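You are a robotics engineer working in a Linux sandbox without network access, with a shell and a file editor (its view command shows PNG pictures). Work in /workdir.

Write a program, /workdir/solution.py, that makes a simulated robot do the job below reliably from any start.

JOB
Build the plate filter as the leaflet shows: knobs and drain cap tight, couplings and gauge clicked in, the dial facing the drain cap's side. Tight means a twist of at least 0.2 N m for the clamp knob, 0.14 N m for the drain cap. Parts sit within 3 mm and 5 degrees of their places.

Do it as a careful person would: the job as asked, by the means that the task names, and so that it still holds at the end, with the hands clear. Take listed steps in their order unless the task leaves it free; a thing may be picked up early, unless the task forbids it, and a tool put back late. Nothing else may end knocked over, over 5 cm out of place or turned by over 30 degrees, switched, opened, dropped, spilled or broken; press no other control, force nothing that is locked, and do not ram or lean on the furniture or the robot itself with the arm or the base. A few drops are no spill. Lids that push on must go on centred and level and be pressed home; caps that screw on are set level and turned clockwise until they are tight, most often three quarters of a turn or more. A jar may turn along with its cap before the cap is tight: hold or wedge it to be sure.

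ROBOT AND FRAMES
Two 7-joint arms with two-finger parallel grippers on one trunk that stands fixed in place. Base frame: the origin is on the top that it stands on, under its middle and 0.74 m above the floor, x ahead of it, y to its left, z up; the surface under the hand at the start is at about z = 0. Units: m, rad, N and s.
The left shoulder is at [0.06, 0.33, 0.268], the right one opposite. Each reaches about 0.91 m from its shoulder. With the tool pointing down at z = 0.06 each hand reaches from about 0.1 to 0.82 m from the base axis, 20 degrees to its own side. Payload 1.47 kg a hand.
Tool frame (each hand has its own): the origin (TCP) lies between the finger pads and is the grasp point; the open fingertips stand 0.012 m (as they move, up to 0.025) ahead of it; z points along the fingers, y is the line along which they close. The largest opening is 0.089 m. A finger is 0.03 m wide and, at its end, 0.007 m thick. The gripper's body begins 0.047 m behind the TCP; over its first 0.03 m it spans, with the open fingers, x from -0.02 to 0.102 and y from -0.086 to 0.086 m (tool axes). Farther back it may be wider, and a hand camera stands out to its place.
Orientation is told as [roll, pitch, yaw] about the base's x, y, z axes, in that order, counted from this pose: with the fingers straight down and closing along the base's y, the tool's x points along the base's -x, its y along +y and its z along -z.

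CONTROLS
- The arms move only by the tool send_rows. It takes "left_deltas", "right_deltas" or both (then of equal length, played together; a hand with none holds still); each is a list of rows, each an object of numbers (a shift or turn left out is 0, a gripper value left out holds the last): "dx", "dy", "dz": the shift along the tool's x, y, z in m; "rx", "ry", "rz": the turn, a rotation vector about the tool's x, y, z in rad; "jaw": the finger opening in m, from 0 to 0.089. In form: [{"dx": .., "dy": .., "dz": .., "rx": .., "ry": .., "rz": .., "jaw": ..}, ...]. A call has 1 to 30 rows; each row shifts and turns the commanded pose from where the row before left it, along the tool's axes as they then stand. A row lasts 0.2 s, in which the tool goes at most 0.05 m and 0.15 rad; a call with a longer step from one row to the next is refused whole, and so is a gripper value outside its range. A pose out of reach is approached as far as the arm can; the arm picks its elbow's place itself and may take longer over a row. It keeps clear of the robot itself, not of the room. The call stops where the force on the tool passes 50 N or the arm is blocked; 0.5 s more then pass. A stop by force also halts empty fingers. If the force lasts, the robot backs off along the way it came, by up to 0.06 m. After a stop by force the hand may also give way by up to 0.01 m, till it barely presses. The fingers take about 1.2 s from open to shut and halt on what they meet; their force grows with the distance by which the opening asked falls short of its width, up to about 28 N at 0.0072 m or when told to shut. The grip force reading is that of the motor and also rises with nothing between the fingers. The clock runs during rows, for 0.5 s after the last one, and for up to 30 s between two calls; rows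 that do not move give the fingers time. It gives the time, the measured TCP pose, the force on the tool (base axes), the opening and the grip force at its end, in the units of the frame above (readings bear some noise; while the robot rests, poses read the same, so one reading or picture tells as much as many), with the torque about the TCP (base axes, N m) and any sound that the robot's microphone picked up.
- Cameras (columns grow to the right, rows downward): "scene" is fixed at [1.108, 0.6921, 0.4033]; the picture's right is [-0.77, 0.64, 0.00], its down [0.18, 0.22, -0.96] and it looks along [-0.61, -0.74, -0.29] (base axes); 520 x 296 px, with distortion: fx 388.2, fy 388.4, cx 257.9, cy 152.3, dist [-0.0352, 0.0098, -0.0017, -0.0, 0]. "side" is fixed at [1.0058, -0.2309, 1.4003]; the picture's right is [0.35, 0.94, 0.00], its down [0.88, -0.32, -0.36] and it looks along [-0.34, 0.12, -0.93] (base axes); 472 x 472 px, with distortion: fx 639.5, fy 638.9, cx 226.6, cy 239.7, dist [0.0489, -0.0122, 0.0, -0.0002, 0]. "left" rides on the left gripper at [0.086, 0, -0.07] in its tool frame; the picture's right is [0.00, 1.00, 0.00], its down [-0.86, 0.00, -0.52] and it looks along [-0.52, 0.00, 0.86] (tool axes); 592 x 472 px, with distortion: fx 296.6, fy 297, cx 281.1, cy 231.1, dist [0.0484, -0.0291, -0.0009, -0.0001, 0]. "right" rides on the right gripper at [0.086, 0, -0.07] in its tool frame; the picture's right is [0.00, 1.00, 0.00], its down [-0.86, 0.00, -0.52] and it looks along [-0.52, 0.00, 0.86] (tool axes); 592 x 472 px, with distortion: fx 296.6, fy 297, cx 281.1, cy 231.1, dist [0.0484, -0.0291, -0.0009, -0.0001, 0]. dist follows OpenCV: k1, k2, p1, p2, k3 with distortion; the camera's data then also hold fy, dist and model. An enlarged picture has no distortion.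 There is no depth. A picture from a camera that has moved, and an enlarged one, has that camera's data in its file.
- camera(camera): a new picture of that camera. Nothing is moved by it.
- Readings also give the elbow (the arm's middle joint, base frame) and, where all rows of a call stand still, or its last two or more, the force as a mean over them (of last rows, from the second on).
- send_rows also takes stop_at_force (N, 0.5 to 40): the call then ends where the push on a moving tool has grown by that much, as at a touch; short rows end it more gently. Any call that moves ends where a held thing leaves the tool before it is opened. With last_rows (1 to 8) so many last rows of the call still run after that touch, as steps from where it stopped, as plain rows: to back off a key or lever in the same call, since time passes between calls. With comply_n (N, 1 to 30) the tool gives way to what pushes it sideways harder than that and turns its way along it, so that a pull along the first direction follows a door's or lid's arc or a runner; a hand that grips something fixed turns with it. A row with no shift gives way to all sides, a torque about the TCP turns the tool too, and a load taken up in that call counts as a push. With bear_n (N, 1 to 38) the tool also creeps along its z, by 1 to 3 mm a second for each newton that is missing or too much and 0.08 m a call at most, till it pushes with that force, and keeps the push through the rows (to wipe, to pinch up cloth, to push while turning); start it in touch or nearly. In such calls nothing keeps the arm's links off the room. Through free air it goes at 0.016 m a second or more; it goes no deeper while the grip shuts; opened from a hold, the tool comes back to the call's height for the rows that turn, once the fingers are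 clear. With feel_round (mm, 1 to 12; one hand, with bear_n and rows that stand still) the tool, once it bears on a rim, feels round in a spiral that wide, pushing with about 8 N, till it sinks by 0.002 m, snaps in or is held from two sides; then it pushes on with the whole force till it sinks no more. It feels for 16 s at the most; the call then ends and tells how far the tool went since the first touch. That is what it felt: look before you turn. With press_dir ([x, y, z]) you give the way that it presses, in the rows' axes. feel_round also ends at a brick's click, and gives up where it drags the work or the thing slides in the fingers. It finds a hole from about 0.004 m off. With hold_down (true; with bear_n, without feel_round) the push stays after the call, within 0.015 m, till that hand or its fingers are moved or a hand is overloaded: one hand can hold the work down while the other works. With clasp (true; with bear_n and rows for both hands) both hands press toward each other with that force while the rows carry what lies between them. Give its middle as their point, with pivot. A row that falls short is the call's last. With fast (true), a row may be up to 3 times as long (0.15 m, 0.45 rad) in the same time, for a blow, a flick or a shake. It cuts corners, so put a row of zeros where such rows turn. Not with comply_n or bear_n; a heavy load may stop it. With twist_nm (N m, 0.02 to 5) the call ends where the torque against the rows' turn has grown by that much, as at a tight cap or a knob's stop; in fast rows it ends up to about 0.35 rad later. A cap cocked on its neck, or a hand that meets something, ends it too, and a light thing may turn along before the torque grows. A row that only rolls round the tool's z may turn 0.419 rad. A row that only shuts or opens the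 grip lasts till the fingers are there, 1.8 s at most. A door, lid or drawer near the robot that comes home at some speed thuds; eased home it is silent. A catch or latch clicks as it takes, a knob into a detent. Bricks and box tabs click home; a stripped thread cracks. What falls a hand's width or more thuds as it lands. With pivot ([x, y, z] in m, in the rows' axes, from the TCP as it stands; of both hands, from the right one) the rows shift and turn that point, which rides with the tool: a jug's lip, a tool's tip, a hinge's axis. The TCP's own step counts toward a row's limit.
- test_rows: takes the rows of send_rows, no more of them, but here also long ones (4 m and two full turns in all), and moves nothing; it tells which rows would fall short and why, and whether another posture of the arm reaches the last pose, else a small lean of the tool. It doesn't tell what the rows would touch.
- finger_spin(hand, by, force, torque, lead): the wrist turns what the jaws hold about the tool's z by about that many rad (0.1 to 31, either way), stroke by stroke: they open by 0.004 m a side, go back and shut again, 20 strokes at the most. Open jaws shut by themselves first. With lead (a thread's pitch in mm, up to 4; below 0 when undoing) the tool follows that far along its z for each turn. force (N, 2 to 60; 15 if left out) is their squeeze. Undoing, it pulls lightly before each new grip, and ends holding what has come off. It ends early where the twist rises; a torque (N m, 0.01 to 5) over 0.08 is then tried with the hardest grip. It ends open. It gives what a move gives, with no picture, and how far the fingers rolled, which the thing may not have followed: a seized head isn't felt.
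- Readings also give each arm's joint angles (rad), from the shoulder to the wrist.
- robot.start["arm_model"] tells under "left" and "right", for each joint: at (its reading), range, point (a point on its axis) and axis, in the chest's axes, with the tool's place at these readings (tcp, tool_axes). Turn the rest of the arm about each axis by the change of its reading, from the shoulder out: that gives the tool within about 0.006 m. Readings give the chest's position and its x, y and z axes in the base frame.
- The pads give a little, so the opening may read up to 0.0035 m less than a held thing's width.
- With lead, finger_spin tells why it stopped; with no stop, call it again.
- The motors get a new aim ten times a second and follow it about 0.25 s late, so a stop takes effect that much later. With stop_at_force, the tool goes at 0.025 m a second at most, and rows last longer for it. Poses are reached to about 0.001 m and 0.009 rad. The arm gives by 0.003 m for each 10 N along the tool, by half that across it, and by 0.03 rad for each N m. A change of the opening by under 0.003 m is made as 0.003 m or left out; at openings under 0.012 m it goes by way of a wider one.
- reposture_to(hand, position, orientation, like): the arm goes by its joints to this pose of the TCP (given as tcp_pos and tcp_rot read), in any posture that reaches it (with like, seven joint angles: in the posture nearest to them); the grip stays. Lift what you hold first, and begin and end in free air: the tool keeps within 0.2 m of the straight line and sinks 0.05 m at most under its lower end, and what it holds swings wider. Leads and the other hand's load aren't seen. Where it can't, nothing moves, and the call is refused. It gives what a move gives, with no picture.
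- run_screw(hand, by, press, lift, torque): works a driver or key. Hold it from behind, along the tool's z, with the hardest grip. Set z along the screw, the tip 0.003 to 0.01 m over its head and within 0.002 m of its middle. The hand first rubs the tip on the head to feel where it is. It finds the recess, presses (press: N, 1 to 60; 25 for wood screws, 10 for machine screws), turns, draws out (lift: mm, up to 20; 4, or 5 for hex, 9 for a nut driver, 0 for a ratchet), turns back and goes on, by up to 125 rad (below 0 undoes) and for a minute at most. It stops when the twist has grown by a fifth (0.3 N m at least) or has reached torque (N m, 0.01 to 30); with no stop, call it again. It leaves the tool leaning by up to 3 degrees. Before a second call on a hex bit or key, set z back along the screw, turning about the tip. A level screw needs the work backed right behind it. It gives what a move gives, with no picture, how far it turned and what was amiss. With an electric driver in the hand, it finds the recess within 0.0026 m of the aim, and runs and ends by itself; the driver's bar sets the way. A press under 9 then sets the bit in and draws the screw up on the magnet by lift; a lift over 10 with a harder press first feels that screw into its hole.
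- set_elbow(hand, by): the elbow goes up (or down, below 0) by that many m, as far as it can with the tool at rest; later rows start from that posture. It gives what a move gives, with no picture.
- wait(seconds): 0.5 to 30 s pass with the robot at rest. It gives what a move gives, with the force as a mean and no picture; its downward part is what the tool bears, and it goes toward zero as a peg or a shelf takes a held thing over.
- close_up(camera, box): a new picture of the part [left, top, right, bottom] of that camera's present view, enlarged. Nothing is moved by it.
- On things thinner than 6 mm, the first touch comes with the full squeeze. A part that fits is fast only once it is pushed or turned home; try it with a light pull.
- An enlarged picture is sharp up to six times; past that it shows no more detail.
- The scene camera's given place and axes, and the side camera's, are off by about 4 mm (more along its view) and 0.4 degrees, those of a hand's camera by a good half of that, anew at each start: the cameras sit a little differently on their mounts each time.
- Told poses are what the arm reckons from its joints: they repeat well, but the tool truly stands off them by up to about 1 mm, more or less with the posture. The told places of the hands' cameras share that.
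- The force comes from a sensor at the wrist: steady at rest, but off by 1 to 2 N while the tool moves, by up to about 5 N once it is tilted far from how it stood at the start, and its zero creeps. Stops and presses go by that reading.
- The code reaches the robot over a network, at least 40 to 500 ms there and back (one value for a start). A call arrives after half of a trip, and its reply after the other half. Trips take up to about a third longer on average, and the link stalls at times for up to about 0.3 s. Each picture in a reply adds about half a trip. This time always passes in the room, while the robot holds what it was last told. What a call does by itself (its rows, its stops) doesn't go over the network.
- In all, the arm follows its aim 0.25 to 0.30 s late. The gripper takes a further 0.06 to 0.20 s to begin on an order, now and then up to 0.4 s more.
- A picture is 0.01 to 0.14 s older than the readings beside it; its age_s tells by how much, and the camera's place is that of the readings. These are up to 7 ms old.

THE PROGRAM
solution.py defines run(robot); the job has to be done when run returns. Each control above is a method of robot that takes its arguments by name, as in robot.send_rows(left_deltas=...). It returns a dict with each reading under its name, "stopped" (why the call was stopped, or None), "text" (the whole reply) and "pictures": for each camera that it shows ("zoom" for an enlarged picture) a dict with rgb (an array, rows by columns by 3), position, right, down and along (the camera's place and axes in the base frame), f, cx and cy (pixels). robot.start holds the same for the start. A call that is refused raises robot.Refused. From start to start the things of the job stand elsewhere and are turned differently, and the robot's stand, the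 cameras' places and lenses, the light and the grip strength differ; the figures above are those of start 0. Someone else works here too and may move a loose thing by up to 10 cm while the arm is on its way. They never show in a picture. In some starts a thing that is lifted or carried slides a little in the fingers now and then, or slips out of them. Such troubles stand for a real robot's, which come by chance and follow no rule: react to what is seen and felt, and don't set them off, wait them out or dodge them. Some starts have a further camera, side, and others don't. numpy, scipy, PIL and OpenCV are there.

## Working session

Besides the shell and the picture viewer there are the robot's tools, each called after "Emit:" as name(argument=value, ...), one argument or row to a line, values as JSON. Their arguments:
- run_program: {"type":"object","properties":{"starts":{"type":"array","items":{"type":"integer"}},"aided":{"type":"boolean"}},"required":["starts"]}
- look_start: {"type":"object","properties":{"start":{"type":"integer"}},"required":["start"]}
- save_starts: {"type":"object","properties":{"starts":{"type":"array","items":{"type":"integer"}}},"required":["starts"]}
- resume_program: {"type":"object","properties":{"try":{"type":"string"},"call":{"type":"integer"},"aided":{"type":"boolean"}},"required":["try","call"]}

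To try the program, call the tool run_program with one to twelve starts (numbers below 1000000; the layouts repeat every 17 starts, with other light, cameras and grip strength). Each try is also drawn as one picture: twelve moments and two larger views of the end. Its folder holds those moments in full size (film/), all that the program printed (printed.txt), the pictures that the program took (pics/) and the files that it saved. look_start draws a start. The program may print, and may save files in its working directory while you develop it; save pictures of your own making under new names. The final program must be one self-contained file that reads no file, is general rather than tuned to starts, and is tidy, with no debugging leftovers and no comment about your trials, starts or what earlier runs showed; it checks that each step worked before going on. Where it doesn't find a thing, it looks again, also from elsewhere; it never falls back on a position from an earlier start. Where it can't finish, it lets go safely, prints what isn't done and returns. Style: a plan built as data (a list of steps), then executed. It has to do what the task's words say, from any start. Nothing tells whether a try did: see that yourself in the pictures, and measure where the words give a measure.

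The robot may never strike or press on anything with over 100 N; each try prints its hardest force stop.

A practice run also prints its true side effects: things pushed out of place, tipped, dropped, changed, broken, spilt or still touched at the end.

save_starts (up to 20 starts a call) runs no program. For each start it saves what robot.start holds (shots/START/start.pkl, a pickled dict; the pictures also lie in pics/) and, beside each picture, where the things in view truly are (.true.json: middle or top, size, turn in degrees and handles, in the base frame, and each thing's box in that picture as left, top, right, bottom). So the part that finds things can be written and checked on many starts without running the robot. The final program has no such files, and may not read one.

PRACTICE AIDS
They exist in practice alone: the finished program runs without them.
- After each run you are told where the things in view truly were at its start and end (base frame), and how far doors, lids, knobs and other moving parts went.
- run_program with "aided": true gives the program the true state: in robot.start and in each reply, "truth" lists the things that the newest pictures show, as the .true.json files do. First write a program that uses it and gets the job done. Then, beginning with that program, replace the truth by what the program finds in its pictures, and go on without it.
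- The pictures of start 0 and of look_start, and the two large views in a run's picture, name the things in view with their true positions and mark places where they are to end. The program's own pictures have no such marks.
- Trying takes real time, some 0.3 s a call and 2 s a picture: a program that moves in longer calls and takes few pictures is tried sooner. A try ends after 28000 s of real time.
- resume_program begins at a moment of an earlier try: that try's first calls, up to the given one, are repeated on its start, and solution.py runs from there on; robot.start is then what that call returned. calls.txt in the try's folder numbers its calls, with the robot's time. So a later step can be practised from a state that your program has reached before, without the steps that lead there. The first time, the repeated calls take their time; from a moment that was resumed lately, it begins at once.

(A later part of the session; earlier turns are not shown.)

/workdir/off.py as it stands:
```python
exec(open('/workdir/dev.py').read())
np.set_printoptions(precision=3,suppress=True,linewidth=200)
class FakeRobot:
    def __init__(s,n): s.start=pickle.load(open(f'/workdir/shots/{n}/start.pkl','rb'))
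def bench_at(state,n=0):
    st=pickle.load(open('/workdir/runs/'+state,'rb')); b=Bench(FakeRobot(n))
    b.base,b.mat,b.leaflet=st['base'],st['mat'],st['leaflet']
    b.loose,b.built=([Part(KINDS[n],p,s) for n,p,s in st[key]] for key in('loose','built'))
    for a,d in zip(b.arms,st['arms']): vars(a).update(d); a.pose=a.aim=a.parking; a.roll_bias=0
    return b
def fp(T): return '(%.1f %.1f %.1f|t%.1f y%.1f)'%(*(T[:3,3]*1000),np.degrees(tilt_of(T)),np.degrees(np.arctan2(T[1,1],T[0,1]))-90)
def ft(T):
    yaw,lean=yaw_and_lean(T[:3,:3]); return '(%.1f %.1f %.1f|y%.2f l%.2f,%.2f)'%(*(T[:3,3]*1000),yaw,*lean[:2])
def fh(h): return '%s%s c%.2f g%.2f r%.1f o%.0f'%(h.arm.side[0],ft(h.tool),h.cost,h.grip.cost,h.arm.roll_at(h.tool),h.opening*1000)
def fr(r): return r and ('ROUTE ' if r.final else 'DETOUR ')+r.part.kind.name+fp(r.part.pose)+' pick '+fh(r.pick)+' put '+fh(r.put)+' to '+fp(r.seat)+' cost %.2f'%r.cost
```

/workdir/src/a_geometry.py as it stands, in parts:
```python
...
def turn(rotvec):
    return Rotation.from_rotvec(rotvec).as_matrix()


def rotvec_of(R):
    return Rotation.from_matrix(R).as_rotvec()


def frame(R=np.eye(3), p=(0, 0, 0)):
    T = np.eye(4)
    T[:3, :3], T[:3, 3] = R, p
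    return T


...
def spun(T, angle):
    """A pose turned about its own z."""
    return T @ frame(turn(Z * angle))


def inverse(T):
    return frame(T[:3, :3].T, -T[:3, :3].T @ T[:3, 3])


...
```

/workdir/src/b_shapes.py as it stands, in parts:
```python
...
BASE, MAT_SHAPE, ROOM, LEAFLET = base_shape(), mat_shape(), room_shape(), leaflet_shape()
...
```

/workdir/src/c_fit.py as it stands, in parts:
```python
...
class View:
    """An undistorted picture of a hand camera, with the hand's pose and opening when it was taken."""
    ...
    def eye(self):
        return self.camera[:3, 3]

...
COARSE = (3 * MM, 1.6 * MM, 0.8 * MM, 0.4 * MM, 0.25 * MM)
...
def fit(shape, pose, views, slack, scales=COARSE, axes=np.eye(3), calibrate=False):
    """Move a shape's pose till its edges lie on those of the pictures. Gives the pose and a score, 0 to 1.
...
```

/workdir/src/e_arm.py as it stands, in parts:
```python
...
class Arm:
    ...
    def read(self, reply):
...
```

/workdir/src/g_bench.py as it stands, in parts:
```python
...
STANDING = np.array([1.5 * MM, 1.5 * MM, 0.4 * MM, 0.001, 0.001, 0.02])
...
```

```bash
cd /workdir; grep close_up runs/032_start4/calls.txt | head -24 | cut -c1-140; ls runs/032_start4/pics | head -12; head -14 runs/032_start4/dbg.txt | cut -c1-200
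```

```text
4 10.6 s close_up
5 10.7 s close_up
6 10.8 s close_up
10 16.2 s close_up
13 17.8 s close_up
16 20.5 s close_up
19 23.3 s close_up
22 25.0 s close_up
25 27.8 s close_up
26 27.9 s close_up
29 29.2 s close_up
30 29.3 s close_up
33 31.5 s close_up
34 31.6 s close_up
41 43.8 s close_up
45 47.8 s close_up
48 49.5 s close_up
51 52.2 s close_up
54 55.0 s close_up
57 56.5 s close_up
60 59.1 s close_up
62 60.3 s close_up
65 63.7 s close_up
66 63.8 s close_up
000_left.json
000_left.png
000_right.json
000_right.png
000_scene.json
000_scene.png
000_side.json
000_side.png
006_zoom.json
006_zoom.png
007_zoom.json
007_zoom.png
   0     0    0 === STEP 0 bench surveyed
   6    11   15 find_base (502.7 -78.0 5.4|t0.1 y-0.1) 0.8255451014891906
  22    25   33  calibrate 0.62 (501.7 -79.5 7.4|t0.0 y-0.5) d [-1.  -1.5 -0.6] rot [-0.   0.  -0.4]
  22    25   33  calibrate 0.77 (499.6 -79.3 6.4|t0.0 y-0.1) d [-2.1  0.2 -1. ] rot [0.1 0.  0.3]
  22    25   33 mount [ 0.1  3.6 -0.5] [-0.03  0.1   0.1 ] [1.4868 1.4216 1.4535]
  37    37   52  ELBOW left [-0.069, 0.351, 0.536] [0.026, -0.618, -0.339, 2.145, -0.194, 1.592, -0.855] []
  44    48   65  ELBOW right [0.1679, -0.311, 0.5451] [-0.127, 0.223, 0.672, 1.778, -0.148, 1.185, 1.285] []
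  62    60   86  calibrate 0.62 (500.2 -79.5 7.8|t0.0 y-0.8) d [ 0.6 -0.2 -0.2] rot [-0.   0.  -0.7]
  62    60   86  calibrate 0.65 (500.6 -79.9 6.3|t0.1 y-1.5) d [ 0.4 -0.3 -1.5] rot [-0.   0.  -0.6]
  62    60   87 mount [ 3.3 -2.1 -2.3] [-0.17 -0.5   1.04] [1.3294 1.1983 1.1905]
  78    68  106 leaflet (329.9 -107.5 0.0|t0.0 y-1.5) cpu3.0
  78    68  131 stock cpu24.2 MISSING ['drain plate', 'fine pad', 'head', 'knob', 'red coupling', 'blue coupling'] fine pad 0.87 (564.4 150.5 16.3|t2.1 y0.6); fine pad 0.80 (644.5 150.3 15.4|t1.9 y1.0
 108   113  210 stock cpu23.9 MISSING ['fine pad', 'head', 'knob', 'blue coupling'] fine pad 0.87 (564.4 150.5 16.3|t2.1 y0.6); fine pad 0.80 (644.5 150.3 15.4|t1.9 y1.0); coarse pad 0.72 (644.3 230.3
 108   113  210 === STEP 1 layer 1: feed plate on the rods
```

```bash
cd /workdir; cat > cal.py <<'E'
exec(open('/workdir/off.py').read())
import re
NOM=frame(np.column_stack([[0,1,0],[-0.856,0,-0.517],[-0.517,0,0.856]]),(0.0857,0,-0.0704))
def zooms(run):
    calls=[int(l.split()[0]) for l in open(f'runs/{run}/calls.txt') if 'close_up' in l]
    return list(zip(calls,sorted(glob.glob(f'runs/{run}/pics/*_zoom.json'))))
def view(f):
    d=json.load(open(f)); d['rgb']=np.array(Image.open(f[:-4]+'png').convert('RGB'))
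    v=View(d,np.eye(4),None,0.089); v.tool=v.told@inverse(NOM); return v
def cal_sets(run):
    L=open(f'runs/{run}/dbg.txt').read().split('\n'); Z_=zooms(run)
    ends=[int(l.split()[0]) for l in L if ' mount ' in l][:2]
    g=[l for l in L if 'find_base' in l][0]; x,y,z,t,yaw=map(float,re.findall(r'-?[\d.]+',g.split('(')[1].split(')')[0]))
    out=[]
    for e in ends:
        fs=[f for c,f in Z_ if c<=e][-6:]; cs=[c for c,f in Z_ if c<=e][-6:]
        vs=[view(f) for f in fs]; vs=[v for v in vs if abs(np.linalg.norm(v.eye-(x/1000+0.02,y/1000,0.048))-0.28)<0.02]
        out.append(vs)
    return frame(turn(Z*np.radians(yaw)),(x/1000,y/1000,0.008)),out
if __name__=='__main__':
  for run in sys.argv[1:]:
    g,sets=cal_sets(run)
    for vs in sets:
        for name,slack in(('old',STANDING),('z',STANDING*(1,1,.001,.01,.01,1))):
          res=[]
          for yaw in(0,-.015,.015):
            for v in vs: v.camera=v.told
            b=spun(g,yaw)
            if yaw==0: b,_=fit(BASE,b,vs,slack*(3,3,1,1,1,2),COARSE[:2])
            b,s=fit(BASE,b,vs,slack,COARSE,calibrate=True)
            m=inverse(vs[0].told)@vs[0].camera
            res.append('%.2f %s %s %s'%(s,fp(b),(m[:3,3]*1000).round(1),np.degrees(rotvec_of(m[:3,:3])).round(2)))
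          print(run,len(vs),name,' || '.join(res))
E
time python cal.py 032_start1 032_start3 032_start4 032_start7
```

```text
032_start1 6 old 0.78 (499.5 -30.6 7.3|t0.1 y-0.0) [ 0.8 -0.5 -2.1] [-0.15 -0.01 -0.11] || 0.78 (499.5 -30.6 7.4|t0.1 y-0.0) [ 0.9 -0.5 -2.2] [-0.16 -0.02 -0.08] || 0.78 (499.5 -30.6 7.4|t0.1 y0.0) [ 0.8 -0.5 -2.2] [-0.15 -0.01 -0.13]
032_start1 6 z 0.77 (499.5 -30.5 8.0|t0.0 y-0.1) [ 1.  -0.3 -2.7] [-0.16 -0.05 -0.08] || 0.77 (499.5 -30.5 8.0|t0.0 y-0.1) [ 1.  -0.3 -2.7] [-0.16 -0.06 -0.06] || 0.77 (499.5 -30.6 8.0|t0.0 y-0.0) [ 1.  -0.3 -2.7] [-0.16 -0.04 -0.1 ]
032_start1 6 old 0.81 (499.7 -29.2 6.6|t0.1 y-0.1) [ 2.9 -0.9 -0.2] [-0.15 -0.03 -0.08] || 0.81 (499.7 -29.2 6.7|t0.1 y-0.1) [ 2.9 -0.9 -0.3] [-0.15 -0.03 -0.09] || 0.81 (499.7 -29.2 6.7|t0.1 y-0.1) [ 2.9 -0.9 -0.3] [-0.15 -0.02 -0.12]
032_start1 6 z 0.76 (499.7 -29.2 8.0|t0.0 y-0.0) [ 2.8 -0.5 -1.5] [-0.15  0.01 -0.2 ] || 0.76 (499.7 -29.2 8.0|t0.0 y-0.0) [ 2.8 -0.5 -1.5] [-0.15  0.01 -0.2 ] || 0.76 (499.7 -29.3 8.0|t0.0 y0.1) [ 2.7 -0.5 -1.5] [-0.15  0.03 -0.26]
032_start3 6 old 0.69 (501.6 18.9 5.4|t0.2 y0.3) [ 0.  -0.4  1.9] [-0.18  0.36 -0.31] || 0.69 (501.6 18.9 5.6|t0.2 y0.3) [ 0.  -0.4  1.8] [-0.18  0.35 -0.26] || 0.69 (501.6 18.9 5.6|t0.2 y0.4) [-0.  -0.4  1.8] [-0.18  0.36 -0.33]
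032_start3 6 z 0.62 (501.5 19.2 8.0|t0.0 y0.2) [ 0.3  0.6 -0.1] [-0.08  0.26 -0.16] || 0.62 (501.5 19.2 8.0|t0.0 y0.1) [ 0.4  0.6 -0.1] [-0.08  0.25 -0.13] || 0.62 (501.5 19.1 8.0|t0.0 y0.2) [ 0.3  0.6 -0.1] [-0.08  0.27 -0.2 ]
032_start3 6 old 0.75 (498.8 19.3 6.8|t0.1 y0.1) [-0.5 -1.  -0.4] [ 0.01 -0.16  0.11] || 0.75 (498.8 19.4 6.8|t0.1 y0.0) [-0.5 -1.  -0.4] [ 0.01 -0.19  0.17] || 0.75 (498.8 19.4 6.8|t0.1 y0.1) [-0.5 -1.  -0.4] [ 0.01 -0.17  0.12]
032_start3 6 z 0.72 (498.8 19.4 8.0|t0.0 y0.1) [-0.5 -0.7 -1.4] [-0.01 -0.16  0.1 ] || 0.72 (498.8 19.4 8.0|t0.0 y0.0) [-0.5 -0.7 -1.4] [-0.01 -0.18  0.14] || 0.72 (498.8 19.4 8.0|t0.0 y0.1) [-0.5 -0.8 -1.4] [-0.01 -0.16  0.1 ]
032_start4 5 old 0.67 (499.6 -79.3 5.9|t0.1 y-0.2) [ 0.1  3.6 -0.1] [0.01 0.09 0.15] || 0.66 (499.6 -79.3 6.0|t0.1 y-0.2) [ 0.2  3.7 -0.2] [0.01 0.08 0.17] || 0.66 (499.6 -79.3 6.1|t0.1 y-0.1) [ 0.1  3.7 -0.2] [0.02 0.1  0.11]
032_start4 5 z 0.60 (499.4 -79.6 8.0|t0.0 y0.1) [-0.2  4.7 -1.8] [ 0.08  0.23 -0.09] || 0.60 (499.4 -79.6 8.0|t0.0 y0.1) [-0.2  4.7 -1.8] [ 0.08  0.22 -0.06] || 0.60 (499.4 -79.6 8.0|t0.0 y0.1) [-0.3  4.6 -1.8] [ 0.07  0.25 -0.12]
032_start4 6 old 0.73 (500.7 -80.4 6.5|t0.0 y-0.1) [ 1.5 -1.5 -2.5] [-0.06  0.13 -0.16] || 0.73 (500.7 -80.4 6.6|t0.0 y-0.2) [ 1.5 -1.5 -2.6] [-0.06  0.11 -0.1 ] || 0.73 (500.7 -80.4 6.6|t0.0 y-0.1) [ 1.5 -1.5 -2.6] [-0.06  0.13 -0.17]
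032_start4 6 z 0.72 (500.7 -80.4 8.0|t0.0 y-0.2) [ 1.5 -1.3 -4. ] [-0.08  0.1  -0.08] || 0.72 (500.7 -80.3 8.0|t0.0 y-0.3) [ 1.6 -1.3 -3.9] [-0.08  0.08 -0.02] || 0.72 (500.7 -80.4 8.0|t0.0 y-0.2) [ 1.5 -1.3 -4. ] [-0.08  0.11 -0.1 ]
032_start7 5 old 0.78 (500.4 -80.1 7.0|t0.1 y-0.2) [ 2.  -1.9 -3.2] [-0.13 -0.15  0.13] || 0.78 (500.4 -80.1 7.1|t0.1 y-0.2) [ 2.  -1.9 -3.2] [-0.13 -0.15  0.15] || 0.78 (500.4 -80.1 7.1|t0.1 y-0.1) [ 2.  -1.9 -3.2] [-0.13 -0.14  0.11]
032_start7 5 z 0.76 (500.3 -80.1 8.0|t0.0 y-0.1) [ 1.9 -1.8 -4. ] [-0.17 -0.12  0.08] || 0.76 (500.3 -80.1 8.0|t0.0 y-0.2) [ 2.  -1.8 -4. ] [-0.17 -0.13  0.11] || 0.76 (500.3 -80.1 8.0|t0.0 y-0.1) [ 1.9 -1.8 -4. ] [-0.17 -0.11  0.05]
032_start7 6 old 0.76 (499.9 -79.5 5.9|t0.1 y-0.3) [ 1.7  2.  -4.1] [ 0.05 -0.05  0.1 ] || 0.76 (499.9 -79.5 6.2|t0.1 y-0.3) [ 1.7  2.  -4.4] [ 0.03 -0.07  0.14] || 0.76 (499.9 -79.5 6.2|t0.1 y-0.3) [ 1.7  2.  -4.4] [ 0.04 -0.04  0.06]
032_start7 6 z 0.71 (499.8 -79.5 8.0|t0.0 y-0.4) [ 1.9  2.2 -6. ] [-0.   -0.1   0.16] || 0.71 (499.8 -79.4 8.0|t0.0 y-0.4) [ 1.9  2.2 -6. ] [-0.   -0.11  0.19] || 0.71 (499.8 -79.5 8.0|t0.0 y-0.3) [ 1.9  2.2 -6. ] [-0.   -0.09  0.13]
real	0m14.571s
user	0m13.913s
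sys	0m0.203s
```

```bash
cd /workdir; for r in 1 3 4 7; do echo == $r; grep -E "examine" runs/032_start$r/dbg.txt | awk 'NR%2==1' | sed -E 's/.*examine //; s/ d \[.*//' | tr '\n' ';'; echo; grep -E "sight (feed|drain p|head|fine|coarse)" runs/032_start$r/dbg.txt | sed -E 's/.*sight //; s/ d \[.*//' | tr '\n' ';'; echo; done
```

```text
== 1
feed plate 0.64 (535.3 -364.2 15.1|t0.8 y-0.4);coarse pad 0.68 (564.7 119.7 16.4|t0.4 y6.1);drain plate 0.75 (635.1 -364.1 15.4|t0.9 y-0.1);coarse pad 0.82 (644.9 279.4 16.6|t0.4 y-3.2);feed plate 0.82 (535.0 -219.1 15.7|t0.8 y-0.2);fine pad 0.80 (564.8 199.6 16.3|t1.0 y-3.3);drain plate 0.74 (635.2 -219.2 15.9|t0.7 y-0.1);fine pad 0.61 (644.7 199.4 16.4|t0.5 y0.1);feed plate 0.79 (435.1 -364.2 15.6|t0.7 y-0.2);fine pad 0.79 (644.5 119.1 16.9|t0.4 y0.7);head 0.71 (428.3 -236.0 14.2|t11.0 y61.3);knob 0.65 (627.1 27.7 8.6|t0.5 y56.2);knob 0.71 (407.6 10.7 8.9|t0.1 y-61.6);
feed plate 0.80 (500.6 -28.2 39.5|t0.6 y-0.4);coarse pad 0.87 (500.3 -30.1 47.4|t0.1 y72.9);drain plate 0.73 (500.3 -27.9 53.1|t0.3 y-0.4);coarse pad 0.79 (500.0 -30.7 62.0|t0.1 y-93.0);coarse pad 0.65 (500.0 -30.3 60.7|t0.2 y-87.1);feed plate 0.80 (500.6 -28.0 67.2|t0.4 y0.1);fine pad 0.90 (499.8 -31.0 75.3|t0.2 y-14.9);drain plate 0.76 (500.1 -28.1 80.7|t0.4 y-0.1);fine pad 0.87 (500.0 -30.8 89.5|t0.1 y12.5);feed plate 0.80 (500.0 -28.0 94.8|t0.5 y-0.4);fine pad 0.90 (499.4 -31.1 103.0|t0.2 y-17.1);head 0.61 (500.2 -29.1 107.3|t0.5 y-180.2);
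== 3
feed plate 0.78 (533.3 -315.4 14.5|t0.8 y0.1);coarse pad 0.67 (565.9 169.6 14.8|t0.6 y-0.9);drain plate 0.71 (633.4 -315.1 14.4|t0.9 y0.3);coarse pad 0.79 (646.3 329.8 15.6|t0.8 y-2.9);feed plate 0.80 (533.5 -170.4 14.7|t0.4 y-0.1);fine pad 0.78 (566.2 249.6 15.5|t0.7 y1.9);drain plate 0.82 (633.6 -170.5 14.6|t0.6 y-0.1);fine pad 0.66 (646.4 249.6 15.2|t0.9 y1.9);feed plate 0.83 (433.3 -315.3 14.8|t0.8 y0.1);fine pad 0.87 (646.2 169.3 15.9|t0.4 y-5.1);head 0.75 (423.5 -187.9 14.4|t0.4 y12.7);knob 0.63 (385.9 89.6 7.6|t0.6 y42.9);knob 0.60 (459.9 156.4 7.8|t0.5 y32.4);drain cap 0.76 (515.4 385.8 8.3|t0.8 y-0.6);red coupling 0.66 (635.3 52.7 17.9|t89.3 y-199.6);blue coupling 0.64 (739.3 209.5 9.3|t89.3 y-222.8);blue coupling 0.72 (567.8 80.8 28.8|t3.2 y78.9);
feed plate 0.82 (498.7 20.6 38.2|t0.6 y0.4);coarse pad 0.90 (501.3 18.4 48.2|t0.2 y-96.8);coarse pad 0.80 (501.4 19.4 45.7|t0.6 y-89.1);drain plate 0.77 (498.4 20.6 52.1|t0.4 y0.0);coarse pad 0.82 (501.2 18.4 61.0|t0.2 y-1.3);feed plate 0.81 (499.0 20.5 66.3|t0.5 y-0.2);fine pad 0.92 (502.4 20.6 74.6|t0.2 y71.3);drain plate 0.77 (499.0 20.0 80.0|t0.3 y-0.1);fine pad 0.82 (501.9 20.3 88.5|t0.3 y69.4);feed plate 0.82 (498.5 20.7 93.7|t0.5 y-180.0);fine pad 0.90 (500.7 18.6 102.2|t0.2 y-85.6);head 0.67 (499.3 19.8 106.5|t0.4 y-0.0);
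== 4
feed plate 0.65 (536.4 -270.4 15.1|t0.2 y-1.4);coarse pad 0.61 (563.9 70.7 13.2|t1.9 y-10.1);coarse pad 0.85 (644.8 229.9 16.2|t0.3 y-6.9);coarse pad 0.73 (411.6 -3.6 6.6|t1.3 y-0.0);
feed plate 0.76 (500.9 -80.7 38.2|t0.4 y-1.7);
== 7
feed plate 0.81 (534.6 -269.6 15.0|t0.5 y-0.4);coarse pad 0.86 (565.5 69.9 16.4|t0.4 y0.6);drain plate 0.78 (634.9 -269.6 14.9|t0.5 y-0.7);coarse pad 0.88 (645.4 229.7 16.8|t0.4 y0.6);feed plate 0.85 (534.9 -414.9 14.7|t0.1 y-0.6);fine pad 0.84 (565.3 150.0 16.2|t0.9 y2.3);drain plate 0.83 (635.0 -414.6 15.1|t0.4 y-0.7);
feed plate 0.80 (499.6 -78.9 38.2|t0.8 y-1.1);coarse pad 0.87 (500.7 -81.1 47.5|t0.1 y-18.7);drain plate 0.75 (500.4 -79.7 52.0|t0.4 y-0.6);coarse pad 0.81 (501.2 -81.2 60.9|t0.1 y-105.2);feed plate 0.81 (500.1 -79.0 66.2|t0.8 y-0.6);fine pad 0.91 (501.3 -80.9 75.5|t0.2 y-34.8);
```

```bash
cd /workdir; cat ed.py; python - <<'E'
exec(open('/workdir/off.py').read())
Ts=[]
for n in range(37):
    r=FakeRobot(n)
    for s in('left','right'):
        a=Arm(r,s); p=r.start['pictures'][s]
        T=inverse(a.pose)@frame(Rotation.from_matrix(np.column_stack([p['right'],p['down'],p['along']])).as_matrix(),p['position']); Ts.append(T)
Ts=np.array(Ts); np.set_printoptions(precision=5)
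for k in (0,1): print(Ts[k::2].mean(0),Ts[k::2].std(0))
E
```

```text
def sub(f,a,b,c=1):
    f=f if '.' in f else __import__('glob').glob('/workdir/src/%s_*.py'%f)[0]
    s=open(f).read(); assert a in s,(f,a); open(f,'w').write(s.replace(a,b,c))
def between(f,a,b,new):
    f=f if '.' in f else __import__('glob').glob('/workdir/src/%s_*.py'%f)[0]
    s=open(f).read(); i=s.index(a); j=s.index(b,i) if b else len(s); open(f,'w').write(s[:i]+new+s[j:])
[[-0.00017 -0.85594 -0.51707  0.08569]
 [ 1.      -0.00014 -0.00009 -0.00003]
 [ 0.00001 -0.51707  0.85594 -0.07044]
 [ 0.       0.       0.       1.     ]] [[0.00111 0.00062 0.00103 0.00028]
 [0.      0.00109 0.00107 0.00019]
 [0.00106 0.00103 0.00062 0.00023]
 [0.      0.      0.      0.     ]]
[[-0.00026 -0.85581 -0.5173   0.08561]
 [ 1.      -0.00017 -0.00023 -0.0001 ]
 [ 0.00011 -0.5173   0.85581 -0.07042]
 [ 0.       0.       0.       1.     ]] [[0.00109 0.00058 0.00097 0.00057]
 [0.      0.00097 0.00115 0.00052]
 [0.00104 0.00097 0.00058 0.00014]
 [0.      0.      0.      0.     ]]
```

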